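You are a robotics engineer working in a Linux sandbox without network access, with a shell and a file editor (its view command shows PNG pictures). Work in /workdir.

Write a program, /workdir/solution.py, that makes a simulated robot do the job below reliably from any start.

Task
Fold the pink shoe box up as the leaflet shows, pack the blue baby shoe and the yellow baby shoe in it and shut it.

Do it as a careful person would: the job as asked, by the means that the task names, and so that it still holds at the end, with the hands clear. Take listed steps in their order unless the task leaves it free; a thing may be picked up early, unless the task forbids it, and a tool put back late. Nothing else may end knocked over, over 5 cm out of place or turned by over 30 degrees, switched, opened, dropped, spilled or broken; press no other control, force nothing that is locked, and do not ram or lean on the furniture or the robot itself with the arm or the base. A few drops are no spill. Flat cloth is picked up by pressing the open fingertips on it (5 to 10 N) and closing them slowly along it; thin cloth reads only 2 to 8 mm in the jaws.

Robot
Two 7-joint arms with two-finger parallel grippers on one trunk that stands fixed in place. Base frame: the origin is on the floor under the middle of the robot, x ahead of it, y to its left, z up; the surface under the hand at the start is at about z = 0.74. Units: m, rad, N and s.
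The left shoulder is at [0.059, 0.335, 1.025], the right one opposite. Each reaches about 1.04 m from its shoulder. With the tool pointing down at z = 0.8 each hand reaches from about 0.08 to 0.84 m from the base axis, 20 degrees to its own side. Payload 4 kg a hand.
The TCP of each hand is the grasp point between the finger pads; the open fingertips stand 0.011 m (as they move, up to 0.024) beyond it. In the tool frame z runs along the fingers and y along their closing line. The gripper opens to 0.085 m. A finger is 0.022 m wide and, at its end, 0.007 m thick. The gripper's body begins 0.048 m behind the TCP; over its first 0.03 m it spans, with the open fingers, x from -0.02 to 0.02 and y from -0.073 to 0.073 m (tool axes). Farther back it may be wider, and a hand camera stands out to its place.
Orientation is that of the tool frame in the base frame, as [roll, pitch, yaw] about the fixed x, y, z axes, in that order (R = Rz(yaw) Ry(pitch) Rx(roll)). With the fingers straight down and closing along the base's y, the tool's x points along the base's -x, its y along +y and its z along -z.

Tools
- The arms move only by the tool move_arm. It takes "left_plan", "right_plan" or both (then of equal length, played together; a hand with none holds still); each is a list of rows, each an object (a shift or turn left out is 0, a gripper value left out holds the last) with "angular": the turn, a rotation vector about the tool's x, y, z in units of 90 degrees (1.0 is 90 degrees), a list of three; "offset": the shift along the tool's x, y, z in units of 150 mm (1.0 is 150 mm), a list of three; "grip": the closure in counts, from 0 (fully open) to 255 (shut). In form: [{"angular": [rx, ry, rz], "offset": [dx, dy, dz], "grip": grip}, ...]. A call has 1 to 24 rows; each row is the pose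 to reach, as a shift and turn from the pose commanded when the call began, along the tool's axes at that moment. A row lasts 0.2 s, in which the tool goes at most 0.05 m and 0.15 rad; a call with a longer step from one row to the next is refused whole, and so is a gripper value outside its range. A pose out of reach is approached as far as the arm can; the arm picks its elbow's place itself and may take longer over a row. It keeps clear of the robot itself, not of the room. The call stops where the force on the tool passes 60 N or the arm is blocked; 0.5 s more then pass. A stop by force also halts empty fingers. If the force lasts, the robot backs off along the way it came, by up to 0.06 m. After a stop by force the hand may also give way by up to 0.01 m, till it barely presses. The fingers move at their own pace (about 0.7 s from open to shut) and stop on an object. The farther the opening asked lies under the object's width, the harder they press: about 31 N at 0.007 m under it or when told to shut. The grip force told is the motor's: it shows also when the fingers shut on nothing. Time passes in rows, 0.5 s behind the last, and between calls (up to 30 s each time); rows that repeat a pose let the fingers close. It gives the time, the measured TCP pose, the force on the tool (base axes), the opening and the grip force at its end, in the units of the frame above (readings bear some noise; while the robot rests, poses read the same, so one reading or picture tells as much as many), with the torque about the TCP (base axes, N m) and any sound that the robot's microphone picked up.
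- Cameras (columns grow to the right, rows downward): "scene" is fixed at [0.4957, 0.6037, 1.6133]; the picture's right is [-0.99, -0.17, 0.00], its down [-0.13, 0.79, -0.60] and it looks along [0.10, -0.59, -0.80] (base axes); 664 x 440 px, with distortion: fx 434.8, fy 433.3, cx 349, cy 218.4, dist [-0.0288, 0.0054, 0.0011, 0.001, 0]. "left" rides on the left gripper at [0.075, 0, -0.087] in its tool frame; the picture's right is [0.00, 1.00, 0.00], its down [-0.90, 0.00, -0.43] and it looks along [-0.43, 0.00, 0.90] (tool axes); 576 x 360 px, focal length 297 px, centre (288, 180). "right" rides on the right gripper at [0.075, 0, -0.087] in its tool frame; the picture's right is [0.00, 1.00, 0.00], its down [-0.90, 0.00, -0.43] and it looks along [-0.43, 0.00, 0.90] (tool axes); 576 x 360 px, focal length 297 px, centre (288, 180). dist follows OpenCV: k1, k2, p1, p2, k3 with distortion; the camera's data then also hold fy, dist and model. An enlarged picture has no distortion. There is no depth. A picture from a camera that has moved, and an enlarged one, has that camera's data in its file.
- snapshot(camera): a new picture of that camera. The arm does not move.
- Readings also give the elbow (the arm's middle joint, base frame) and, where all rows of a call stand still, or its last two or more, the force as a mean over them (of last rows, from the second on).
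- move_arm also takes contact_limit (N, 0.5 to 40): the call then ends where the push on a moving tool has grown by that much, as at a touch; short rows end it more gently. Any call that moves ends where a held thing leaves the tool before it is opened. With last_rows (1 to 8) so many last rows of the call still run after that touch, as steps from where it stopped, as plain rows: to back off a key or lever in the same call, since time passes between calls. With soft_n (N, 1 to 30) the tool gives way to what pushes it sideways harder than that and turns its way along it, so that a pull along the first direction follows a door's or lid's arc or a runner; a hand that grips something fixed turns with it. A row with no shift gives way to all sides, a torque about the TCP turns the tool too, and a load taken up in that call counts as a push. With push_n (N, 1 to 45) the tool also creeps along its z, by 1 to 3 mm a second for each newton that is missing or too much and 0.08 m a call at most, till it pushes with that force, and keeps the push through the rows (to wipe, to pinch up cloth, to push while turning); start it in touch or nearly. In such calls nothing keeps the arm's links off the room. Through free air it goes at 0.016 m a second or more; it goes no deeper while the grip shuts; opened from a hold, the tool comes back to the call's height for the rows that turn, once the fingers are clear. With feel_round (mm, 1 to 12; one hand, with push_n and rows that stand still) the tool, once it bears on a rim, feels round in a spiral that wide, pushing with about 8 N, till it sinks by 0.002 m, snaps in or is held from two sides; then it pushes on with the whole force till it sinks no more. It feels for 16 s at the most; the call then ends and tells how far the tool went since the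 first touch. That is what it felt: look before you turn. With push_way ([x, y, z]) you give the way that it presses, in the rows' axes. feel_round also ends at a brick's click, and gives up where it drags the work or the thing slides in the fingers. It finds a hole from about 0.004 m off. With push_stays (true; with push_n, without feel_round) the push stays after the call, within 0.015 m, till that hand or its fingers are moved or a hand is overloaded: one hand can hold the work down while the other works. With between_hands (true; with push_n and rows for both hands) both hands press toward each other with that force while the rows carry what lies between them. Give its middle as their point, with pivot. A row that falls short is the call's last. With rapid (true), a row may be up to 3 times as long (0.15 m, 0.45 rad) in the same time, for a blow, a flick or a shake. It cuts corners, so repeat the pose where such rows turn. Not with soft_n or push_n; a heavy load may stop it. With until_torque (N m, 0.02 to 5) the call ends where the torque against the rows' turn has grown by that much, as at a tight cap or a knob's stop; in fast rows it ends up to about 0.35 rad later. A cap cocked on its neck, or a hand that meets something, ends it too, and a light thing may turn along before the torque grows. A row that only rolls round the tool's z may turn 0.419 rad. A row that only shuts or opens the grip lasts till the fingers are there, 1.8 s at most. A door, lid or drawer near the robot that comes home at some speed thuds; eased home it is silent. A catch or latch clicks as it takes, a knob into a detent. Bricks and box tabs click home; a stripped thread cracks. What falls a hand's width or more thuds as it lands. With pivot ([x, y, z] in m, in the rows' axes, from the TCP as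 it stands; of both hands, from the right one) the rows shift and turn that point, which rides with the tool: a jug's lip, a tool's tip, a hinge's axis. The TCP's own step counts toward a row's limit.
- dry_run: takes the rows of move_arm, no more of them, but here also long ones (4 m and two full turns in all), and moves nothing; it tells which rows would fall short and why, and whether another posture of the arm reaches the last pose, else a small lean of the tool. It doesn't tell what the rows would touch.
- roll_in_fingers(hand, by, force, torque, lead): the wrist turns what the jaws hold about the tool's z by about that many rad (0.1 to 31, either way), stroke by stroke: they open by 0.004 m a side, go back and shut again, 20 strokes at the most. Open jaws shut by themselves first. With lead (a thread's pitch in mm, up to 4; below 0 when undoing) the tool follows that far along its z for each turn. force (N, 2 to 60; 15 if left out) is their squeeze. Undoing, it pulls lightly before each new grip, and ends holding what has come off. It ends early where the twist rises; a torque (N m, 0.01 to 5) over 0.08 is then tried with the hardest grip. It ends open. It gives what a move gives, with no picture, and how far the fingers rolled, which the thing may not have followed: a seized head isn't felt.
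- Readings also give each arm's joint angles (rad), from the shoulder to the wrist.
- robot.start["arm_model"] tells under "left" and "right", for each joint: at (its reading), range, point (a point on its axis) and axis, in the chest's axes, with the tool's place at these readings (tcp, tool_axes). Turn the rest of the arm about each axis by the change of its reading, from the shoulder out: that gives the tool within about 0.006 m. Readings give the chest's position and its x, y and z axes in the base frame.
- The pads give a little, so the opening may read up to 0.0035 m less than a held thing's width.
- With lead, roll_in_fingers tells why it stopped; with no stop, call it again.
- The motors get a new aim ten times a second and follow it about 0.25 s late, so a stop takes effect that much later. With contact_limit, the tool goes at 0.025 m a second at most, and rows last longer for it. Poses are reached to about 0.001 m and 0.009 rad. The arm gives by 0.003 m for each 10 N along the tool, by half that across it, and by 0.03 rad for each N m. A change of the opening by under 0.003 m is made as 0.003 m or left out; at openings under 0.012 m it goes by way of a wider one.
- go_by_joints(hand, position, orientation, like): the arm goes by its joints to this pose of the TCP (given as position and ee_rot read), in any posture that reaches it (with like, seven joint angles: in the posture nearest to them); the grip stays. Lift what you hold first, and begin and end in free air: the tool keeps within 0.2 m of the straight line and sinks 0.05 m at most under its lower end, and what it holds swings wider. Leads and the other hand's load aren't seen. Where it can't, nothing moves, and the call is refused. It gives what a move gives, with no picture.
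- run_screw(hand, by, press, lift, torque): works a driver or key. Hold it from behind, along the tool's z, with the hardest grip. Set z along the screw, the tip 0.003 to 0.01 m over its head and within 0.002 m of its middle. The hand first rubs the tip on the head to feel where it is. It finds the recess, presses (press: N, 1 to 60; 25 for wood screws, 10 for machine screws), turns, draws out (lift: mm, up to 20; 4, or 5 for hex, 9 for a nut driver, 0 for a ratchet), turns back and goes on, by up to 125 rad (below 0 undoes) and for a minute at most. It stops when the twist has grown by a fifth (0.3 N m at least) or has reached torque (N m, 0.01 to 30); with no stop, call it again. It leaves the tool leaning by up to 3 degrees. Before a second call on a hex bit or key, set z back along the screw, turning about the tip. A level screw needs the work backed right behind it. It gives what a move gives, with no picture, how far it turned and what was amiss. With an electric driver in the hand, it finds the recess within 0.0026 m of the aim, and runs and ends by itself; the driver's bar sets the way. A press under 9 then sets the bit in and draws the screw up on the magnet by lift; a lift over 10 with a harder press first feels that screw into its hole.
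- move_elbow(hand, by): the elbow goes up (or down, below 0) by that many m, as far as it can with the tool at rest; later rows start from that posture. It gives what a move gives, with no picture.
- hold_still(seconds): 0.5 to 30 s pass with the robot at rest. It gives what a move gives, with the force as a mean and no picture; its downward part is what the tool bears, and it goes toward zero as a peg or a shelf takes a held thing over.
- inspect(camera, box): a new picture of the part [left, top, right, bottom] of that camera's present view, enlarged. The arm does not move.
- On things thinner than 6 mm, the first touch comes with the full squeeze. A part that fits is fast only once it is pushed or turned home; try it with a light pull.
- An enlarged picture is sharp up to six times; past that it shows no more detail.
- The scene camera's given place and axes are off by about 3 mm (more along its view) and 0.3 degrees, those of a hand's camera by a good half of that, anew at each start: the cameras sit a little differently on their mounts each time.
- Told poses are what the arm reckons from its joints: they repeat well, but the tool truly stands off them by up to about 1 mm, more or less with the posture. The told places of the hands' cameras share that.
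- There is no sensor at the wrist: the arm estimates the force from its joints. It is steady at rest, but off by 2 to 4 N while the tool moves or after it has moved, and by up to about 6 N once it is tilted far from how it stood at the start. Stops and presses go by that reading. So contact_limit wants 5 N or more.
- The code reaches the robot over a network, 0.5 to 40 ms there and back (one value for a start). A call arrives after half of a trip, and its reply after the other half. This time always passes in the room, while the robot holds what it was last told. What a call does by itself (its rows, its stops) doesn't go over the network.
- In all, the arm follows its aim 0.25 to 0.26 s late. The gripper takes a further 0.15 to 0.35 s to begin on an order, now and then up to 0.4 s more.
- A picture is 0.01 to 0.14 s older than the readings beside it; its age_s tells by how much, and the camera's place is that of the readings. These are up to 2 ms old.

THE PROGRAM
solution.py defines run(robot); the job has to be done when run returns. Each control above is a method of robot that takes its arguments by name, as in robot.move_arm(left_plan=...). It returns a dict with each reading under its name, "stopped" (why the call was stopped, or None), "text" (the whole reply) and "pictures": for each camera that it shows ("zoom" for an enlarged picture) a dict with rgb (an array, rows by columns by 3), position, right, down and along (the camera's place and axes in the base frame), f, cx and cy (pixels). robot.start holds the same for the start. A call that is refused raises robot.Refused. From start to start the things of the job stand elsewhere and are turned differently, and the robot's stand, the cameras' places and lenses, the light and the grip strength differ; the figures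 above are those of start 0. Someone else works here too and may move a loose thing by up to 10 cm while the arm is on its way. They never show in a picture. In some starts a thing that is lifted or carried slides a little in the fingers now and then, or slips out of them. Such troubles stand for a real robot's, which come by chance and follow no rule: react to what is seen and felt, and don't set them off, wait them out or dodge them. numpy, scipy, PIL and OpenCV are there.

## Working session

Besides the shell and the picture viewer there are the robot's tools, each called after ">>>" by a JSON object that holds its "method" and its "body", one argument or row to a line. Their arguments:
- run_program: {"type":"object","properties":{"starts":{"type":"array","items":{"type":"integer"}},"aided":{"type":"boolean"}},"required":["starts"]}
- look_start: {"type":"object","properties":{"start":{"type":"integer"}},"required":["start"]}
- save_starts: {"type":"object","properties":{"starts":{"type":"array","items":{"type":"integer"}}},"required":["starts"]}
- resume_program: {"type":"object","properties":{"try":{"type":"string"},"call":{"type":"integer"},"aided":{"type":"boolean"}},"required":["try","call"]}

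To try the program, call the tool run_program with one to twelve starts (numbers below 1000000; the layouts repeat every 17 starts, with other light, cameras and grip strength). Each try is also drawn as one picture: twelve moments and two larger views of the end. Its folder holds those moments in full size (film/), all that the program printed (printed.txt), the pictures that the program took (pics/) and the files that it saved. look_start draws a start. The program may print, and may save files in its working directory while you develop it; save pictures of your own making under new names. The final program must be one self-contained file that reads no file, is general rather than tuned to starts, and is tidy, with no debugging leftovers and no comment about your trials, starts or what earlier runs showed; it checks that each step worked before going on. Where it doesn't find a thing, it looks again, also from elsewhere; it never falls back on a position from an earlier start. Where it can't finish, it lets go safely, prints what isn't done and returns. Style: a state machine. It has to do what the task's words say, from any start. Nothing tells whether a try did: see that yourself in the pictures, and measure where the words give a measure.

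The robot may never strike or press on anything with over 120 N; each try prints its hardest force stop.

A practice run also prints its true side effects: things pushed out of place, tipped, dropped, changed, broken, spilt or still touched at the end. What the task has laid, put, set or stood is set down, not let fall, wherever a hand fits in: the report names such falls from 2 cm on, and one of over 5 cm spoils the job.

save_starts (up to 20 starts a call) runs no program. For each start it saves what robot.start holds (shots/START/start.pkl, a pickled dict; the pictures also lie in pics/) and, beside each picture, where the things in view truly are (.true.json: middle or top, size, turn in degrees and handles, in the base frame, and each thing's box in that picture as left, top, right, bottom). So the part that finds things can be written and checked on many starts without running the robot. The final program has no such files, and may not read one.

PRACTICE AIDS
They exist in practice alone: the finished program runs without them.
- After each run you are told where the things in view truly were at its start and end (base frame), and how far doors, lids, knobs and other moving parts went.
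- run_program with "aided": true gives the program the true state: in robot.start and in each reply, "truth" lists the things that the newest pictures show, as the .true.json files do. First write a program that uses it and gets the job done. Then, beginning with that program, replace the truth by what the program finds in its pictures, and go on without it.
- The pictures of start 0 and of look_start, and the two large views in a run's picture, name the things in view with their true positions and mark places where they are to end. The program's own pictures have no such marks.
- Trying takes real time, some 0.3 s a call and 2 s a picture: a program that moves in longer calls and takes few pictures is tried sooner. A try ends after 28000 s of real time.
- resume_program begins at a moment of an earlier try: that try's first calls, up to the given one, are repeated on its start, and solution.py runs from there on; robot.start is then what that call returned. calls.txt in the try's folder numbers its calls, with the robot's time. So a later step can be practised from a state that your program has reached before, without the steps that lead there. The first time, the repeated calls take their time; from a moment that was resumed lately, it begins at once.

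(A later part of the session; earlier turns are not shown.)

>>> {"method": "run_program", "body": {
  "starts": [39,40,41,42,43,44,45,46]
}}

```text
start 39: the program ran to its end; ended at 591 s after 337 calls; force stops 0; side effects: none; picture: runs/040_start39/film.png
truly, at the start (base frame, m): pink shoe box middle [0.457, 0.133, 0.741], turned -97.0 degrees; blue baby shoe middle [0.501, 0.353, 0.755], turned -149.0 degrees; pink shoe box inside top [0.459, 0.133, 0.743], turned -97.0 degrees; yellow baby shoe middle [0.498, -0.263, 0.755], turned -58.0 degrees; pink shoe box right back ear middle [0.54, -0.002, 0.741], turned to 0.0 degrees (shut 90.0, open 0.0); pink shoe box right lid wing middle [0.641, -0.003, 0.741], turned to 0.0 degrees (shut 90.0, open 0.0); pink shoe box right side middle [0.441, 0.011, 0.741], turned to -0.0 degrees (shut 90.0, open 0.0); pink shoe box left side middle [0.473, 0.255, 0.741], turned to -0.0 degrees (shut 90.0, open 0.0); pink shoe box back wall middle [0.557, 0.12, 0.741], turned to -0.0 degrees (shut 90.0, open 0.0); pink shoe box right front ear middle [0.342, 0.024, 0.741], turned to -0.0 degrees (shut 90.0, open 0.0); pink shoe box left back ear middle [0.572, 0.242, 0.741], turned to 0.0 degrees (shut 90.0, open 0.0); pink shoe box left front ear middle [0.373, 0.268, 0.741], turned to -0.0 degrees (shut 90.0, open 0.0); pink shoe box lid middle [0.652, 0.108, 0.741], turned to 0.0 degrees (shut 90.0, open 0.0); duster middle [0.614, 0.555, 0.759], its own corners [[0.683, 0.6, 0.741], [0.662, 0.526, 0.758], [0.524, 0.504, 0.741], [0.527, 0.586, 0.751]], 24% lying open; pink shoe box lid flap middle [0.742, 0.097, 0.741], turned to 0.0 degrees (shut 90.0, open 0.0); pink shoe box left lid wing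 middle [0.669, 0.219, 0.741], turned to 0.0 degrees (shut 90.0, open 0.0)
truly, at the end (base frame, m): pink shoe box middle [0.391, 0.004, 0.741], turned -88.0 degrees; pink shoe box inside top [0.393, 0.005, 0.743], turned -88.0 degrees; pink shoe box right lid wing middle [0.399, -0.086, 0.771], turned to 94.9 degrees (shut 90.0, open 0.0); pink shoe box left lid wing middle [0.393, 0.095, 0.771], turned to 93.6 degrees (shut 90.0, open 0.0); pink shoe box right side middle [0.394, -0.092, 0.768], turned to 89.7 degrees (shut 90.0, open 0.0); pink shoe box left side middle [0.388, 0.101, 0.768], turned to 89.7 degrees (shut 90.0, open 0.0); pink shoe box lid middle [0.398, 0.005, 0.791], turned to 94.9 degrees (shut 90.0, open 0.0); pink shoe box wall top middle [0.32, 0.003, 0.794], turned to 91.1 degrees (shut 90.0, open 0.0); pink shoe box back wall middle [0.466, 0.007, 0.768], turned to 87.8 degrees (shut 90.0, open 0.0); pink shoe box inner wall middle [0.324, 0.003, 0.768], turned to 88.2 degrees (shut 90.0, open 0.0); pink shoe box lid flap middle [0.329, 0.003, 0.766], turned to 84.8 degrees (shut 90.0, open 0.0); pink shoe box front wall middle [0.317, 0.002, 0.768], turned to 89.5 degrees (shut 90.0, open 0.0)
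truly, parts that move: pink shoe box right back ear turns from 90 (shut) to 0 (open) degrees: 0 at the start, -27.9 to 146 on the way, 89.5 at the end; pink shoe box right lid wing turns from 90 (shut) to 0 (open) degrees: 0 at the start, 0 to 162.7 on the way, 94.9 at the end; pink shoe box right side turns from 90 (shut) to 0 (open) degrees: -0 at the start, -0 to 146.9 on the way, 89.7 at the end; pink shoe box left side turns from 90 (shut) to 0 (open) degrees: -0 at the start, -0 to 146.1 on the way, 89.7 at the end; pink shoe box back wall turns from 90 (shut) to 0 (open) degrees: -0 at the start, -0.2 to 90.5 on the way, 87.8 at the end; pink shoe box right front ear turns from 90 (shut) to 0 (open) degrees: -0 at the start, -27.9 to 146 on the way, 89.6 at the end; pink shoe box left back ear turns from 90 (shut) to 0 (open) degrees: 0 at the start, -27.3 to 148 on the way, 89.5 at the end; pink shoe box left front ear turns from 90 (shut) to 0 (open) degrees: -0 at the start, -27.4 to 148.5 on the way, 89.6 at the end
front: a pose is out of reach
square: the box has been moved
front: a pose is out of reach
The box is folded, packed and shut.

start 40: the program ran to its end; ended at 209 s after 133 calls; force stops 0; side effects: none; picture: runs/040_start40/film.png
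truly, at the start (base frame, m): pink shoe box middle [0.378, -0.061, 0.741], turned -107.0 degrees; blue baby shoe middle [0.371, 0.266, 0.755], turned -139.0 degrees; pink shoe box inside top [0.38, -0.062, 0.743], turned -107.0 degrees; yellow baby shoe middle [0.407, -0.352, 0.755], turned -42.0 degrees; pink shoe box right lid wing middle [0.537, -0.226, 0.741], turned to 0.0 degrees (shut 90.0, open 0.0); pink shoe box left back ear middle [0.509, 0.028, 0.741], turned to 0.0 degrees (shut 90.0, open 0.0); pink shoe box left side middle [0.413, 0.057, 0.741], turned to 0.0 degrees (shut 90.0, open 0.0); pink shoe box right back ear middle [0.439, -0.208, 0.741], turned to 0.0 degrees (shut 90.0, open 0.0); pink shoe box left lid wing middle [0.601, -0.011, 0.741], turned to 0.0 degrees (shut 90.0, open 0.0); pink shoe box lid middle [0.566, -0.117, 0.741], turned to -0.0 degrees (shut 90.0, open 0.0); pink shoe box lid flap middle [0.653, -0.143, 0.741], turned to 0.0 degrees (shut 90.0, open 0.0); pink shoe box left front ear middle [0.317, 0.085, 0.741], turned to -0.0 degrees (shut 90.0, open 0.0); pink shoe box back wall middle [0.475, -0.09, 0.741], turned to -0.0 degrees (shut 90.0, open 0.0); pink shoe box right side middle [0.343, -0.179, 0.741], turned to 0.0 degrees (shut 90.0, open 0.0); pink shoe box front wall middle [0.282, -0.033, 0.741], turned to -0.0 degrees (shut 90.0, open 0.0); pink shoe box wall top middle [0.253, -0.024, 0.741], turned to -0.0 degrees (shut 90.0, open 0.0)
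truly, at the end (base frame, m): pink shoe box middle [0.389, -0.001, 0.741], turned -90.0 degrees; blue baby shoe middle [0.371, 0.266, 0.755], turned -139.0 degrees; pink shoe box inside top [0.391, -0.001, 0.743], turned -90.0 degrees; yellow baby shoe middle [0.407, -0.352, 0.755], turned -42.0 degrees; pink shoe box right side middle [0.389, -0.101, 0.768], turned to 83.2 degrees (shut 90.0, open 0.0); pink shoe box left side middle [0.389, 0.099, 0.768], turned to 82.5 degrees (shut 90.0, open 0.0); pink shoe box right back ear middle [0.463, -0.072, 0.771], turned to 84.3 degrees (shut 90.0, open 0.0); pink shoe box left back ear middle [0.463, 0.07, 0.772], turned to 84.7 degrees (shut 90.0, open 0.0); pink shoe box left front ear middle [0.315, 0.07, 0.772], turned to 82.6 degrees (shut 90.0, open 0.0); pink shoe box right front ear middle [0.315, -0.072, 0.771], turned to 82.2 degrees (shut 90.0, open 0.0); pink shoe box back wall middle [0.49, -0.001, 0.742], turned to 0.0 degrees (shut 90.0, open 0.0); pink shoe box front wall middle [0.289, -0.001, 0.742], turned to 0.0 degrees (shut 90.0, open 0.0); pink shoe box right lid wing middle [0.589, -0.113, 0.742], turned to 0.1 degrees (shut 90.0, open 0.0); pink shoe box left lid wing middle [0.589, 0.111, 0.742], turned to 0.1 degrees (shut 90.0, open 0.0); pink shoe box wall top middle [0.259, -0.001, 0.742], turned to -0.0 degrees (shut 90.0, open 0.0); pink shoe box inner wall middle [0.229, -0.002, 0.742], turned to -0.0 degrees (shut 90.0, open 0.0)
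truly, parts that move: pink shoe box right lid wing turns from 90 (shut) to 0 (open) degrees: 0 at the start, 0 to 0.2 on the way, 0.1 at the end; pink shoe box left back ear turns from 90 (shut) to 0 (open) degrees: 0 at the start, -27.9 to 147.7 on the way, 84.7 at the end; pink shoe box left side turns from 90 (shut) to 0 (open) degrees: 0 at the start, 0 to 146.6 on the way, 82.5 at the end; pink shoe box right back ear turns from 90 (shut) to 0 (open) degrees: 0 at the start, -27.9 to 147.1 on the way, 84.3 at the end; pink shoe box left lid wing turns from 90 (shut) to 0 (open) degrees: 0 at the start, 0 to 0.1 on the way, 0.1 at the end; pink shoe box lid turns from 90 (shut) to 0 (open) degrees: -0 at the start, -0.1 to -0 on the way, -0 at the end; pink shoe box lid flap turns from 90 (shut) to 0 (open) degrees: 0 at the start, 0 to 0.2 on the way, 0.2 at the end; pink shoe box left front ear turns from 90 (shut) to 0 (open) degrees: -0 at the start, -27.9 to 144.5 on the way, 82.6 at the end
front: the holding hand is not on the card
front: the box has been moved
front: the box has been moved
front: the box has been moved
front: the holding hand is not on the card
Not done: front, left wing, right wing, flap, back, blue shoe, yellow shoe, lid

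start 41: the program ran to its end; ended at 352 s after 209 calls; force stops 2, the hardest at 64 N; side effects: none; picture: runs/040_start41/film.png
truly, at the start (base frame, m): pink shoe box middle [0.392, 0.076, 0.741], turned -107.0 degrees; blue baby shoe middle [0.411, 0.32, 0.755], turned -156.0 degrees; pink shoe box inside top [0.394, 0.076, 0.743], turned -107.0 degrees; yellow baby shoe middle [0.484, -0.183, 0.755], turned -146.0 degrees; pink shoe box right lid wing middle [0.551, -0.088, 0.741], turned to 0.0 degrees (shut 90.0, open 0.0); pink shoe box right back ear middle [0.452, -0.07, 0.741], turned to 0.0 degrees (shut 90.0, open 0.0); pink shoe box lid middle [0.58, 0.02, 0.741], turned to 0.0 degrees (shut 90.0, open 0.0); pink shoe box back wall middle [0.488, 0.047, 0.741], turned to -0.0 degrees (shut 90.0, open 0.0); pink shoe box lid flap middle [0.667, -0.006, 0.741], turned to 0.0 degrees (shut 90.0, open 0.0); pink shoe box right side middle [0.357, -0.042, 0.741], turned to 0.0 degrees (shut 90.0, open 0.0); pink shoe box left lid wing middle [0.615, 0.126, 0.741], turned to 0.0 degrees (shut 90.0, open 0.0); pink shoe box left side middle [0.427, 0.194, 0.741], turned to 0.0 degrees (shut 90.0, open 0.0); pink shoe box left back ear middle [0.523, 0.165, 0.741], turned to 0.0 degrees (shut 90.0, open 0.0); pink shoe box left front ear middle [0.331, 0.223, 0.741], turned to -0.0 degrees (shut 90.0, open 0.0); pink shoe box right front ear middle [0.261, -0.013, 0.741], turned to -0.0 degrees (shut 90.0, open 0.0); pink shoe box front wall middle [0.295, 0.105, 0.741], turned to -0.0 degrees (shut 90.0, open 0.0)
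truly, at the end (base frame, m): pink shoe box middle [0.397, 0.02, 0.742], turned -90.0 degrees; blue baby shoe middle [0.411, 0.32, 0.755], turned -156.0 degrees; pink shoe box inside top [0.398, 0.02, 0.743], turned -90.0 degrees; yellow baby shoe middle [0.529, -0.212, 0.755], turned -10.0 degrees; pink shoe box right side middle [0.397, -0.078, 0.768], turned to 85.7 degrees (shut 90.0, open 0.0); pink shoe box left side middle [0.396, 0.12, 0.768], turned to 82.1 degrees (shut 90.0, open 0.0); pink shoe box right back ear middle [0.471, -0.049, 0.77], turned to 82.6 degrees (shut 90.0, open 0.0); pink shoe box left back ear middle [0.47, 0.092, 0.772], turned to 83.4 degrees (shut 90.0, open 0.0); pink shoe box right front ear middle [0.318, -0.051, 0.77], turned to 73.1 degrees (shut 90.0, open 0.0); pink shoe box left front ear middle [0.323, 0.091, 0.772], turned to 84.2 degrees (shut 90.0, open 0.0); pink shoe box back wall middle [0.497, 0.02, 0.742], turned to -0.1 degrees (shut 90.0, open 0.0); pink shoe box inner wall middle [0.252, 0.019, 0.775], turned to 3.1 degrees (shut 90.0, open 0.0); pink shoe box front wall middle [0.296, 0.02, 0.745], turned to 6.8 degrees (shut 90.0, open 0.0); pink shoe box wall top middle [0.268, 0.019, 0.751], turned to 47.1 degrees (shut 90.0, open 0.0); pink shoe box left lid wing middle [0.596, 0.133, 0.742], turned to 0.1 degrees (shut 90.0, open 0.0); pink shoe box right lid wing middle [0.597, -0.091, 0.742], turned to 0.1 degrees (shut 90.0, open 0.0)
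truly, parts that move: pink shoe box right lid wing turns from 90 (shut) to 0 (open) degrees: 0 at the start, 0 to 0.1 on the way, 0.1 at the end; pink shoe box right back ear turns from 90 (shut) to 0 (open) degrees: 0 at the start, -27.9 to 145 on the way, 82.6 at the end; pink shoe box lid turns from 90 (shut) to 0 (open) degrees: 0 at the start, -0.2 to 0.1 on the way, 0 at the end; pink shoe box back wall turns from 90 (shut) to 0 (open) degrees: -0 at the start, -0.3 to 0.2 on the way, -0.1 at the end; pink shoe box lid flap turns from 90 (shut) to 0 (open) degrees: 0 at the start, 0 to 0.2 on the way, 0.2 at the end; pink shoe box right side turns from 90 (shut) to 0 (open) degrees: 0 at the start, -0.1 to 146.8 on the way, 85.7 at the end; pink shoe box left lid wing turns from 90 (shut) to 0 (open) degrees: 0 at the start, 0 to 0.2 on the way, 0.1 at the end; pink shoe box left side turns from 90 (shut) to 0 (open) degrees: 0 at the start, 0 to 146.9 on the way, 82.1 at the end
clear: stopped in row 1 (right hand): the held thing left the tool; the commanded pose is now the measured one
front: a pose is out of reach
front: stopped in row 4 (right hand): the force on the tool passed its limit at 64 N (the readings are from after the stop); the commanded pose is now the measured one
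front: a pose is out of reach
front: stopped in row 4 (right hand): the force on the tool passed its limit at 63 N (the readings are from after the stop); the commanded pose is now the measured one
Not done: front, left wing, right wing, flap, back, blue shoe, yellow shoe, lid

start 42: the program ran to its end; ended at 407 s after 224 calls; force stops 0; side effects: none; picture: runs/040_start42/film.png
truly, at the start (base frame, m): pink shoe box middle [0.397, -0.03, 0.741], turned -109.0 degrees; blue baby shoe middle [0.396, 0.256, 0.755], turned 73.0 degrees; pink shoe box inside top [0.399, -0.031, 0.743], turned -109.0 degrees; yellow baby shoe middle [0.401, -0.305, 0.755], turned 74.0 degrees; pink shoe box left side middle [0.438, 0.086, 0.741], turned to 0.0 degrees (shut 90.0, open 0.0); pink shoe box left back ear middle [0.532, 0.052, 0.741], turned to 0.0 degrees (shut 90.0, open 0.0); pink shoe box left front ear middle [0.344, 0.119, 0.741], turned to -0.0 degrees (shut 90.0, open 0.0); pink shoe box left lid wing middle [0.623, 0.009, 0.741], turned to 0.0 degrees (shut 90.0, open 0.0); pink shoe box back wall middle [0.492, -0.064, 0.741], turned to -0.0 degrees (shut 90.0, open 0.0); pink shoe box right back ear middle [0.45, -0.18, 0.741], turned to 0.0 degrees (shut 90.0, open 0.0); pink shoe box right lid wing middle [0.548, -0.203, 0.741], turned to 0.0 degrees (shut 90.0, open 0.0); pink shoe box front wall middle [0.302, 0.003, 0.741], turned to -0.0 degrees (shut 90.0, open 0.0); pink shoe box lid middle [0.582, -0.096, 0.741], turned to 0.0 degrees (shut 90.0, open 0.0); pink shoe box wall top middle [0.274, 0.013, 0.741], turned to -0.0 degrees (shut 90.0, open 0.0); pink shoe box right side middle [0.356, -0.147, 0.741], turned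 to 0.0 degrees (shut 90.0, open 0.0); duster middle [0.514, 0.505, 0.759], its own corners [[0.583, 0.55, 0.741], [0.562, 0.476, 0.758], [0.424, 0.454, 0.741], [0.427, 0.537, 0.751]], 24% lying open
truly, at the end (base frame, m): pink shoe box inside top [0.39, -0.021, 0.743], turned -90.0 degrees; pink shoe box right lid wing middle [0.392, -0.111, 0.771], turned to 93.1 degrees (shut 90.0, open 0.0); pink shoe box left lid wing middle [0.393, 0.07, 0.771], turned to 94.2 degrees (shut 90.0, open 0.0); pink shoe box right side middle [0.387, -0.117, 0.768], turned to 89.7 degrees (shut 90.0, open 0.0); pink shoe box left side middle [0.389, 0.076, 0.768], turned to 89.7 degrees (shut 90.0, open 0.0); pink shoe box lid middle [0.395, -0.021, 0.791], turned to 94.9 degrees (shut 90.0, open 0.0); pink shoe box wall top middle [0.317, -0.02, 0.794], turned to 93.6 degrees (shut 90.0, open 0.0); pink shoe box back wall middle [0.463, -0.021, 0.768], turned to 87.8 degrees (shut 90.0, open 0.0); pink shoe box inner wall middle [0.321, -0.02, 0.768], turned to 85.6 degrees (shut 90.0, open 0.0); pink shoe box lid flap middle [0.325, -0.02, 0.766], turned to 84.8 degrees (shut 90.0, open 0.0); pink shoe box front wall middle [0.314, -0.02, 0.768], turned to 89.5 degrees (shut 90.0, open 0.0)
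truly, parts that move: pink shoe box left side turns from 90 (shut) to 0 (open) degrees: 0 at the start, 0 to 147 on the way, 89.7 at the end; pink shoe box left back ear turns from 90 (shut) to 0 (open) degrees: 0 at the start, -27.9 to 147.5 on the way, 89.5 at the end; pink shoe box left front ear turns from 90 (shut) to 0 (open) degrees: -0 at the start, -28 to 146.1 on the way, 89.6 at the end; pink shoe box left lid wing turns from 90 (shut) to 0 (open) degrees: 0 at the start, 0 to 161.6 on the way, 94.2 at the end; pink shoe box back wall turns from 90 (shut) to 0 (open) degrees: -0 at the start, -0.1 to 90.5 on the way, 87.8 at the end; pink shoe box right back ear turns from 90 (shut) to 0 (open) degrees: 0 at the start, -27.9 to 147.3 on the way, 89.5 at the end; pink shoe box right lid wing turns from 90 (shut) to 0 (open) degrees: 0 at the start, 0 to 162.3 on the way, 93.1 at the end; pink shoe box front wall turns from 90 (shut) to 0 (open) degrees: -0 at the start, -0 to 90.5 on the way, 89.5 at the end
The box is folded, packed and shut.

start 43: the program ran to its end; ended at 258 s after 172 calls; force stops 0; side effects: none; picture: runs/040_start43/film.png
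truly, at the start (base frame, m): pink shoe box middle [0.533, -0.041, 0.741], turned -126.0 degrees; blue baby shoe middle [0.44, 0.238, 0.755], turned 173.0 degrees; pink shoe box inside top [0.535, -0.042, 0.743], turned -126.0 degrees; yellow baby shoe middle [0.404, -0.268, 0.755], turned -59.0 degrees; pink shoe box right back ear middle [0.541, -0.199, 0.741], turned to 0.0 degrees (shut 90.0, open 0.0); pink shoe box right side middle [0.46, -0.14, 0.741], turned to 0.0 degrees (shut 90.0, open 0.0); pink shoe box left front ear middle [0.525, 0.117, 0.741], turned to -0.0 degrees (shut 90.0, open 0.0); pink shoe box right lid wing middle [0.628, -0.249, 0.741], turned to 0.0 degrees (shut 90.0, open 0.0); pink shoe box left side middle [0.606, 0.058, 0.741], turned to 0.0 degrees (shut 90.0, open 0.0); pink shoe box inner wall middle [0.404, 0.054, 0.741], turned to 0.0 degrees (shut 90.0, open 0.0); pink shoe box wall top middle [0.428, 0.036, 0.741], turned to -0.0 degrees (shut 90.0, open 0.0); pink shoe box right front ear middle [0.38, -0.081, 0.741], turned to -0.0 degrees (shut 90.0, open 0.0); pink shoe box front wall middle [0.452, 0.019, 0.741], turned to -0.0 degrees (shut 90.0, open 0.0); pink shoe box back wall middle [0.614, -0.101, 0.741], turned to -0.0 degrees (shut 90.0, open 0.0); pink shoe box lid middle [0.691, -0.157, 0.741], turned to 0.0 degrees (shut 90.0, open 0.0); pink shoe box left back ear middle [0.687, -0.001, 0.741], turned to 0.0 degrees (shut 90.0, open 0.0)
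truly, at the end (base frame, m): pink shoe box middle [0.443, -0.003, 0.742], turned -94.0 degrees; blue baby shoe middle [0.53, 0.243, 0.755], turned 171.0 degrees; pink shoe box inside top [0.445, -0.003, 0.743], turned -94.0 degrees; yellow baby shoe middle [0.404, -0.268, 0.755], turned -59.0 degrees; pink shoe box left side middle [0.451, 0.097, 0.768], turned to 82.4 degrees (shut 90.0, open 0.0); pink shoe box right side middle [0.435, -0.103, 0.768], turned to 82.4 degrees (shut 90.0, open 0.0); pink shoe box left back ear middle [0.522, 0.062, 0.772], turned to 83.4 degrees (shut 90.0, open 0.0); pink shoe box right back ear middle [0.511, -0.08, 0.772], turned to 84.2 degrees (shut 90.0, open 0.0); pink shoe box left front ear middle [0.374, 0.074, 0.772], turned to 82.8 degrees (shut 90.0, open 0.0); pink shoe box right front ear middle [0.364, -0.068, 0.772], turned to 83.4 degrees (shut 90.0, open 0.0); pink shoe box back wall middle [0.544, -0.011, 0.742], turned to 0.1 degrees (shut 90.0, open 0.0); pink shoe box front wall middle [0.343, 0.005, 0.747], turned to 11.2 degrees (shut 90.0, open 0.0); pink shoe box inner wall middle [0.296, 0.008, 0.777], turned to 9.5 degrees (shut 90.0, open 0.0); pink shoe box wall top middle [0.315, 0.007, 0.754], turned to 30.2 degrees (shut 90.0, open 0.0); pink shoe box right lid wing middle [0.633, -0.13, 0.742], turned to 0.2 degrees (shut 90.0, open 0.0); pink shoe box left lid wing middle [0.651, 0.093, 0.742], turned to 0.2 degrees (shut 90.0, open 0.0)
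truly, parts that move: pink shoe box right back ear turns from 90 (shut) to 0 (open) degrees: 0 at the start, -27.7 to 147.9 on the way, 84.2 at the end; pink shoe box right side turns from 90 (shut) to 0 (open) degrees: 0 at the start, 0 to 146.3 on the way, 82.4 at the end; pink shoe box left front ear turns from 90 (shut) to 0 (open) degrees: -0 at the start, -27.9 to 145.5 on the way, 82.8 at the end; pink shoe box right lid wing turns from 90 (shut) to 0 (open) degrees: 0 at the start, 0 to 0.2 on the way, 0.2 at the end; pink shoe box left side turns from 90 (shut) to 0 (open) degrees: 0 at the start, 0 to 146.9 on the way, 82.4 at the end; pink shoe box inner wall turns from 90 (shut) to 0 (open) degrees: 0 at the start, -0.4 to 23.6 on the way, 9.5 at the end; pink shoe box wall top turns from 90 (shut) to 0 (open) degrees: -0 at the start, -0 to 62.6 on the way, 30.2 at the end; pink shoe box right front ear turns from 90 (shut) to 0 (open) degrees: -0 at the start, -27.8 to 146.5 on the way, 83.4 at the end
square: a pose is out of reach
front: a pose is out of reach
square: the box has been moved
square: the box has been moved
square: the box has been moved
square: the box has been moved
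square: the box has been moved
square: the box has been moved
square: the box has been moved
Not done: square, calibrate, left side, right side, left ears, right ears, front, left wing, right wing, flap, back, blue shoe, yellow shoe, lid

start 44: the program ran to its end; ended at 404 s after 226 calls; force stops 0; side effects: none; picture: runs/040_start44/film.png
truly, at the start (base frame, m): pink shoe box middle [0.374, -0.026, 0.741], turned -58.0 degrees; blue baby shoe middle [0.356, 0.257, 0.755], turned -124.0 degrees; pink shoe box inside top [0.375, -0.025, 0.743], turned -58.0 degrees; yellow baby shoe middle [0.362, -0.313, 0.755], turned -143.0 degrees; pink shoe box left lid wing middle [0.484, 0.175, 0.741], turned to 0.0 degrees (shut 90.0, open 0.0); pink shoe box left back ear middle [0.394, 0.131, 0.741], turned to 0.0 degrees (shut 90.0, open 0.0); pink shoe box lid middle [0.54, 0.078, 0.741], turned to 0.0 degrees (shut 90.0, open 0.0); pink shoe box lid flap middle [0.618, 0.126, 0.741], turned to 0.0 degrees (shut 90.0, open 0.0); pink shoe box right front ear middle [0.354, -0.183, 0.741], turned to -0.0 degrees (shut 90.0, open 0.0); pink shoe box right side middle [0.439, -0.131, 0.741], turned to 0.0 degrees (shut 90.0, open 0.0); pink shoe box back wall middle [0.459, 0.027, 0.741], turned to -0.0 degrees (shut 90.0, open 0.0); pink shoe box right back ear middle [0.524, -0.077, 0.741], turned to 0.0 degrees (shut 90.0, open 0.0); pink shoe box left side middle [0.309, 0.078, 0.741], turned to 0.0 degrees (shut 90.0, open 0.0); pink shoe box right lid wing middle [0.603, -0.015, 0.741], turned to 0.0 degrees (shut 90.0, open 0.0); pink shoe box front wall middle [0.288, -0.08, 0.741], turned to -0.0 degrees (shut 90.0, open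 0.0); pink shoe box wall top middle [0.263, -0.095, 0.741], turned to -0.0 degrees (shut 90.0, open 0.0)
truly, at the end (base frame, m): pink shoe box inside top [0.394, -0.011, 0.743], turned -91.0 degrees; pink shoe box left lid wing middle [0.399, 0.079, 0.771], turned to 94.0 degrees (shut 90.0, open 0.0); pink shoe box right lid wing middle [0.396, -0.102, 0.771], turned to 93.6 degrees (shut 90.0, open 0.0); pink shoe box left side middle [0.394, 0.085, 0.768], turned to 89.7 degrees (shut 90.0, open 0.0); pink shoe box right side middle [0.391, -0.108, 0.768], turned to 89.7 degrees (shut 90.0, open 0.0); pink shoe box lid middle [0.4, -0.011, 0.791], turned to 94.9 degrees (shut 90.0, open 0.0); pink shoe box wall top middle [0.322, -0.01, 0.794], turned to 93.5 degrees (shut 90.0, open 0.0); pink shoe box back wall middle [0.468, -0.013, 0.768], turned to 87.8 degrees (shut 90.0, open 0.0); pink shoe box inner wall middle [0.326, -0.01, 0.768], turned to 85.7 degrees (shut 90.0, open 0.0); pink shoe box lid flap middle [0.33, -0.01, 0.766], turned to 84.8 degrees (shut 90.0, open 0.0); pink shoe box front wall middle [0.318, -0.01, 0.768], turned to 89.5 degrees (shut 90.0, open 0.0)
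truly, parts that move: pink shoe box left lid wing turns from 90 (shut) to 0 (open) degrees: 0 at the start, 0 to 161.9 on the way, 94 at the end; pink shoe box left back ear turns from 90 (shut) to 0 (open) degrees: 0 at the start, -27.9 to 147.3 on the way, 89.5 at the end; pink shoe box lid turns from 90 (shut) to 0 (open) degrees: 0 at the start, -0.1 to 95 on the way, 94.9 at the end; pink shoe box lid flap turns from 90 (shut) to 0 (open) degrees: 0 at the start, 0 to 111.8 on the way, 84.8 at the end; pink shoe box right front ear turns from 90 (shut) to 0 (open) degrees: -0 at the start, -27.9 to 145.7 on the way, 89.6 at the end; pink shoe box right side turns from 90 (shut) to 0 (open) degrees: 0 at the start, 0 to 146.8 on the way, 89.7 at the end; pink shoe box back wall turns from 90 (shut) to 0 (open) degrees: -0 at the start, -0.1 to 90.5 on the way, 87.8 at the end; pink shoe box right back ear turns from 90 (shut) to 0 (open) degrees: 0 at the start, -27.9 to 147 on the way, 89.5 at the end
The box is folded, packed and shut.

start 45: the program ran to its end; ended at 345 s after 192 calls; force stops 2, the hardest at 65 N; side effects: none; picture: runs/040_start45/film.png
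truly, at the start (base frame, m): pink shoe box middle [0.499, -0.011, 0.741], turned -117.0 degrees; blue baby shoe middle [0.519, 0.291, 0.755], turned 117.0 degrees; pink shoe box inside top [0.501, -0.012, 0.743], turned -117.0 degrees; yellow baby shoe middle [0.493, -0.294, 0.755], turned -120.0 degrees; pink shoe box left front ear middle [0.466, 0.144, 0.741], turned to -0.0 degrees (shut 90.0, open 0.0); pink shoe box left side middle [0.556, 0.098, 0.741], turned to 0.0 degrees (shut 90.0, open 0.0); pink shoe box right side middle [0.443, -0.121, 0.741], turned to 0.0 degrees (shut 90.0, open 0.0); pink shoe box right back ear middle [0.532, -0.167, 0.741], turned to 0.0 degrees (shut 90.0, open 0.0); pink shoe box left back ear middle [0.645, 0.052, 0.741], turned to 0.0 degrees (shut 90.0, open 0.0); pink shoe box front wall middle [0.41, 0.034, 0.741], turned to -0.0 degrees (shut 90.0, open 0.0); pink shoe box right front ear middle [0.354, -0.075, 0.741], turned to -0.0 degrees (shut 90.0, open 0.0); pink shoe box wall top middle [0.383, 0.048, 0.741], turned to -0.0 degrees (shut 90.0, open 0.0); pink shoe box inner wall middle [0.357, 0.061, 0.741], turned to -0.0 degrees (shut 90.0, open 0.0); pink shoe box back wall middle [0.589, -0.057, 0.741], turned to -0.0 degrees (shut 90.0, open 0.0); pink shoe box right lid wing middle [0.626, -0.202, 0.741], turned to 0.0 degrees (shut 90.0, open 0.0); pink shoe box left lid wing middle [0.728, -0.003, 0.741], turned to 0.0 degrees (shut 90.0, open 0.0)
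truly, at the end (base frame, m): pink shoe box middle [0.396, -0.014, 0.741], turned -89.0 degrees; blue baby shoe middle [0.519, 0.291, 0.755], turned 117.0 degrees; pink shoe box inside top [0.398, -0.014, 0.743], turned -89.0 degrees; yellow baby shoe middle [0.493, -0.294, 0.755], turned -120.0 degrees; pink shoe box right side middle [0.398, -0.113, 0.768], turned to 83.0 degrees (shut 90.0, open 0.0); pink shoe box left side middle [0.394, 0.086, 0.768], turned to 82.2 degrees (shut 90.0, open 0.0); pink shoe box right back ear middle [0.472, -0.083, 0.771], turned to 82.6 degrees (shut 90.0, open 0.0); pink shoe box left back ear middle [0.468, 0.059, 0.772], turned to 84.2 degrees (shut 90.0, open 0.0); pink shoe box left front ear middle [0.32, 0.056, 0.772], turned to 83.3 degrees (shut 90.0, open 0.0); pink shoe box right front ear middle [0.318, -0.087, 0.771], turned to 73.9 degrees (shut 90.0, open 0.0); pink shoe box back wall middle [0.497, -0.012, 0.742], turned to 0.0 degrees (shut 90.0, open 0.0); pink shoe box inner wall middle [0.252, -0.016, 0.779], turned to 4.4 degrees (shut 90.0, open 0.0); pink shoe box front wall middle [0.296, -0.016, 0.746], turned to 10.4 degrees (shut 90.0, open 0.0); pink shoe box wall top middle [0.268, -0.016, 0.754], turned to 43.2 degrees (shut 90.0, open 0.0); pink shoe box right lid wing middle [0.598, -0.122, 0.742], turned to 0.1 degrees (shut 90.0, open 0.0); pink shoe box left lid wing middle [0.593, 0.102, 0.742], turned to 0.1 degrees (shut 90.0, open 0.0)
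truly, parts that move: pink shoe box left front ear turns from 90 (shut) to 0 (open) degrees: -0 at the start, -27.9 to 146.1 on the way, 83.3 at the end; pink shoe box left side turns from 90 (shut) to 0 (open) degrees: 0 at the start, 0 to 146.7 on the way, 82.2 at the end; pink shoe box right side turns from 90 (shut) to 0 (open) degrees: 0 at the start, 0 to 146.9 on the way, 83 at the end; pink shoe box right back ear turns from 90 (shut) to 0 (open) degrees: 0 at the start, -27.9 to 145.4 on the way, 82.6 at the end; pink shoe box left back ear turns from 90 (shut) to 0 (open) degrees: 0 at the start, -27.9 to 147.9 on the way, 84.2 at the end; pink shoe box front wall turns from 90 (shut) to 0 (open) degrees: -0 at the start, -0.1 to 21.1 on the way, 10.4 at the end; pink shoe box right front ear turns from 90 (shut) to 0 (open) degrees: -0 at the start, -27.9 to 144.2 on the way, 73.9 at the end; pink shoe box wall top turns from 90 (shut) to 0 (open) degrees: -0 at the start, -0.5 to 68 on the way, 43.2 at the end
front: a pose is out of reach
front: stopped in row 4 (right hand): the force on the tool passed its limit at 62 N (the readings are from after the stop); the commanded pose is now the measured one
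front: a pose is out of reach
front: stopped in row 4 (right hand): the force on the tool passed its limit at 65 N (the readings are from after the stop); the commanded pose is now the measured one
Not done: front, left wing, right wing, flap, back, blue shoe, yellow shoe, lid

start 46: the program ran to its end; ended at 281 s after 170 calls; force stops 0; side effects: none; picture: runs/040_start46/film.png
truly, at the start (base frame, m): pink shoe box middle [0.544, 0.053, 0.741], turned -94.0 degrees; blue baby shoe middle [0.452, 0.314, 0.755], turned -102.0 degrees; pink shoe box inside top [0.546, 0.053, 0.743], turned -94.0 degrees; yellow baby shoe middle [0.455, -0.322, 0.755], turned -84.0 degrees; pink shoe box right side middle [0.537, -0.069, 0.741], turned to 0.0 degrees (shut 90.0, open 0.0); pink shoe box right front ear middle [0.437, -0.063, 0.741], turned to -0.0 degrees (shut 90.0, open 0.0); pink shoe box right back ear middle [0.636, -0.076, 0.741], turned to 0.0 degrees (shut 90.0, open 0.0); pink shoe box left front ear middle [0.453, 0.183, 0.741], turned to -0.0 degrees (shut 90.0, open 0.0); pink shoe box left side middle [0.552, 0.176, 0.741], turned to 0.0 degrees (shut 90.0, open 0.0); pink shoe box front wall middle [0.444, 0.06, 0.741], turned to -0.0 degrees (shut 90.0, open 0.0); pink shoe box right lid wing middle [0.736, -0.071, 0.741], turned to 0.0 degrees (shut 90.0, open 0.0); pink shoe box back wall middle [0.645, 0.047, 0.741], turned to -0.0 degrees (shut 90.0, open 0.0); pink shoe box wall top middle [0.414, 0.062, 0.741], turned to -0.0 degrees (shut 90.0, open 0.0); pink shoe box inner wall middle [0.385, 0.064, 0.741], turned to 0.0 degrees (shut 90.0, open 0.0); pink shoe box left back ear middle [0.652, 0.17, 0.741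], turned to 0.0 degrees (shut 90.0, open 0.0); duster middle [0.614, 0.505, 0.759], its own corners [[0.683, 0.55, 0.741], [0.662, 0.476, 0.758], [0.524, 0.454, 0.741], [0.527, 0.537, 0.751]], 24% lying open
truly, at the end (base frame, m): pink shoe box middle [0.4, -0.012, 0.742], turned -88.0 degrees; blue baby shoe middle [0.452, 0.314, 0.755], turned -102.0 degrees; pink shoe box inside top [0.401, -0.012, 0.743], turned -88.0 degrees; yellow baby shoe middle [0.455, -0.322, 0.755], turned -84.0 degrees; pink shoe box right side middle [0.403, -0.11, 0.768], turned to 85.4 degrees (shut 90.0, open 0.0); pink shoe box left side middle [0.396, 0.088, 0.768], turned to 82.1 degrees (shut 90.0, open 0.0); pink shoe box left back ear middle [0.471, 0.062, 0.772], turned to 84.2 degrees (shut 90.0, open 0.0); pink shoe box right back ear middle [0.476, -0.079, 0.77], turned to 83.9 degrees (shut 90.0, open 0.0); pink shoe box left front ear middle [0.323, 0.057, 0.772], turned to 82.6 degrees (shut 90.0, open 0.0); pink shoe box right front ear middle [0.319, -0.087, 0.77], turned to 66.0 degrees (shut 90.0, open 0.0); pink shoe box back wall middle [0.5, -0.008, 0.742], turned to -0.0 degrees (shut 90.0, open 0.0); pink shoe box front wall middle [0.299, -0.015, 0.742], turned to 0.2 degrees (shut 90.0, open 0.0); pink shoe box left lid wing middle [0.595, 0.107, 0.742], turned to 0.1 degrees (shut 90.0, open 0.0); pink shoe box right lid wing middle [0.603, -0.117, 0.742], turned to 0.1 degrees (shut 90.0, open 0.0); pink shoe box wall top middle [0.269, -0.016, 0.742], turned to 7.5 degrees (shut 90.0, open 0.0); pink shoe box inner wall middle [0.24, -0.017, 0.745], turned to -1.4 degrees (shut 90.0, open 0.0)
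truly, parts that move: pink shoe box right side turns from 90 (shut) to 0 (open) degrees: 0 at the start, 0 to 146.9 on the way, 85.4 at the end; pink shoe box right front ear turns from 90 (shut) to 0 (open) degrees: -0 at the start, -27.9 to 144 on the way, 66 at the end; pink shoe box right back ear turns from 90 (shut) to 0 (open) degrees: 0 at the start, -27.9 to 147.5 on the way, 83.9 at the end; pink shoe box left front ear turns from 90 (shut) to 0 (open) degrees: -0 at the start, -27.9 to 144.2 on the way, 82.6 at the end; pink shoe box left side turns from 90 (shut) to 0 (open) degrees: 0 at the start, 0 to 146.3 on the way, 82.1 at the end; pink shoe box front wall turns from 90 (shut) to 0 (open) degrees: -0 at the start, -0.1 to 3.8 on the way, 0.2 at the end; pink shoe box right lid wing turns from 90 (shut) to 0 (open) degrees: 0 at the start, 0 to 0.1 on the way, 0.1 at the end; pink shoe box back wall turns from 90 (shut) to 0 (open) degrees: -0 at the start, -0.4 to 0.2 on the way, -0 at the end
front: the box has been moved
front: the box has been moved
front: the box has been moved
front: the box has been moved
Not done: front, left wing, right wing, flap, back, blue shoe, yellow shoe, lid
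```

```bash
cd /workdir
for s in 40 41 43 46; do echo "== $s"; awk '/STATE right ears/{f=1} f' runs/040_start$s/log.txt | awk '/STATE front/{n++} n<1' | cut -c1-175 | tail -9; done
```

```text
== 40
93 155.7 r q [413.1 -28.4 752.    0.1  28.    0.    0. ] give [-0.1 -0.5 -0. ] w 0.0 F [ 1.3 -1.2  0.4] j [ 48  61  35  74 -40  84  -5]
94 157.1 r q [413.1 -28.4 729.    0.1  28.    0.    0. ] give [ 0.1 -0.  19.6] w 0.0 F [-5.7 -9.2 38.4] j [ 47  62  34  74 -40  84  -5]
95 160.0 l q [181.8  30.4 850.  180.2  -0.1  -0.1   0. ] give [0.5 0.4 0.7] w 0.0 F [ 0.4  0.1 -0.5] j [ 31  25 -48 122  27  44  84]
95 160.0 r q [413.1 -28.4 850.    0.2  28.3   0.    0. ] give [-0.3 -0.3  0.3] w 0.0 F [ 1.8  0.3 -0.6] j [ 48  53  36  71 -36  94  -9]
96 160.7 l q [181.8  30.4 860.  180.2  -0.1  -0.1   0. ] give [ 0.4 -0.5  0.4] w 0.0 F [1.  0.7 0. ] j [ 30  24 -49 121  25  46  85]
96 160.7 r q [413.1 -28.4 860.    0.2  28.3   0.    0. ] give [ 0.4 -0.6 -0.3] w 0.0 F [ 1.2  0.  -1.2] j [ 48  52  36  70 -35  95 -10]
97 164.0 l q [396.8 128.6 955.  180.1  10.    0.    0. ] give [ 0.4 -0.4  0.4] w 0.0 F [-0.4  0.8 -0.7] j [ -7  31 -53  92  18  77 131]
97 164.0 r q [ 397.2 -131.4  955.   180.1   10.     0.     0. ] give [0.1 0.  0.2] w 0.0 F [ 0.2 -0.3 -1.5] j [-15  42 -74  92  32  83 117]
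LOOK 15 n 99 misfit before [0.208, 0.209]
== 41
  TEXT 119 ['left hand out of reach, approached as far as the arm can: row 12 (row 12: the arm would me']
119 196.2 l q [316.9  66.6 808.1 179.7  -0.1  -0.1   0. ] give [0. 0. 0.] w 0.0 F [-0.1 -1.  -1.4] j [ 17  34 -41 118  34  41 102]
120 198.9 l q [316.9  66.6 850.  179.7  -0.1  -0.1   0. ] give [0.5 0.4 0.1] w 0.0 F [ 0.4  0.9 -1.7] j [ 13  29 -45 115  28  47 106]
120 198.9 r q [419.3   7.8 850.   -0.3  27.9  -0.7   0. ] give [ -2.7  -0.7 -17.9] w 0.0 F [-0.9  0.6  0.9] j [ 50  56  36  67 -39  94 -12]
121 199.6 l q [316.9  66.6 860.  179.7  -0.1  -0.1   0. ] give [ 0.7 -0.3  0.3] w 0.0 F [ 0.  -0.1 -0.8] j [ 12  28 -46 114  27  49 107]
121 199.6 r q [419.3   7.8 860.   -0.3  27.9  -0.7   0. ] give [ -2.5   0.1 -18.6] w 0.0 F [-0.7 -1.1 -0.7] j [ 49  56  36  66 -39  95 -13]
122 202.8 l q [401.6 163.6 955.  179.6  10.   -0.1   0. ] give [1.4 0.2 0.3] w 0.0 F [ 0.5  1.4 -1. ] j [-12  30 -52  93  17  77 137]
122 202.8 r q [399.7 -96.4 955.  179.6  10.   -0.1   0. ] give [ -2.7   0.2 -16.9] w 0.0 F [-0.7 -1.4 -0.7] j [ -7  42 -68  90  31  80 116]
LOOK 18 n 124 misfit before [0.194, 0.213]
== 43
  TEXT 106 ['left hand out of reach, approached as far as the arm can: row 5 (row 5: the arm would meet']
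106 184.8 l q [281.2  27.3 813.2 180.5   0.1   0.1   0. ] give [0. 0. 0.] w 0.0 F [-3.1 -1.8  1.4] j [ 43  28 -15 117  11  37 115]
107 187.5 l q [281.2  27.3 850.  180.5   0.1   0.1   0. ] give [ 1.7  0.2 -1. ] w 0.0 F [0.7 0.2 0.9] j [ 41  24 -16 114  10  43 116]
107 187.5 r q [420.4 -29.6 850.    0.7  28.2  -0.    0. ] give [ -2.3  -0.7 -18.2] w 0.0 F [-0.2 -1.6 -1.7] j [ 48  54  36  71 -36  92  -8]
108 188.2 l q [281.2  27.3 860.  180.5   0.1   0.1   0. ] give [ 1.5  0.4 -0.6] w 0.0 F [ 1.7 -0.6  0.2] j [ 41  23 -17 113   9  45 117]
108 188.2 r q [420.4 -29.6 860.    0.7  28.2  -0.    0. ] give [ -1.   -0.3 -18.2] w 0.0 F [-0.5 -0.1 -2.1] j [ 47  54  36  70 -36  93  -8]
109 191.5 l q [401.8 126.7 955.  180.4  10.    0.1   0. ] give [ 1.4  0.5 -0.6] w 0.0 F [ 2.2 -1.4  0.5] j [ 16  24 -16  91   2  74 148]
109 191.5 r q [ 403.8 -133.3  955.   180.4   10.     0.1    0. ] give [ -2.1   0.4 -17.6] w 0.0 F [ 0.1 -0.2 -2.5] j [-13  40 -68  93  30  79 121]
LOOK 15 n 112 misfit before [0.248, 0.258]
== 46
132 231.6 r q [326.4 -59.7 784.  -90.2  -0.1 -28.    0. ] give [-0.1 -0.6  0.3] w 0.0 F [ 1.2 -1.7 -1.4] j [ 47  34  33 137 -89  44 -28]
133 232.7 r q [326.4 -59.7 810.  -90.2  -0.1 -28.    0. ] give [ 0.1 -0.5 -0.3] w 0.0 F [-0.2 -1.6 -0.9] j [ 48  29  34 136 -81  43 -36]
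134 234.8 l q [325.8  57.3 841.  269.8   0.1  20.   30. ] give [ 0.2 -0.2  0.2] w 30.0 F [ 0.9 -1.7 -1.1] j [ -4  27 -45 127   9  21  46]
134 234.8 r q [ 326.2 -107.7  860.   -90.2   -0.1  -28.     0. ] give [ 0.4 -0.4  0.1] w 0.0 F [ 0.4 -1.7 -0.1] j [ 45  19  40 135 -63  46 -46]
135 235.6 l q [325.8  57.3 860.  269.8   0.1  20.   30. ] give [0.1 0.1 0.2] w 30.0 F [ 0.3 -0.1 -0.8] j [ -7  25 -49 126   7  25  47]
135 235.6 r q [ 326.2 -107.7  860.   -90.2   -0.1  -28.     0. ] give [ 0.2 -0.2 -0.3] w 0.0 F [ 0.4 -1.9 -0.2] j [ 45  19  40 135 -63  46 -46]
136 239.5 l q [406.1 132.  955.  179.8  10.   -0.    0. ] give [ 0.2 -0.1  0.3] w 0.0 F [-0.5 -0.9  0.3] j [-14  40 -70  90  30  82 121]
136 239.5 r q [ 405.1 -128.   955.   179.8   10.    -0.     0. ] give [-0.1  0.2 -0.1] w 0.0 F [ 0.3  0.4 -0.2] j [-15  60 -98  90  50  98 100]
LOOK 15 n 139 misfit before [0.277, 0.24]
```

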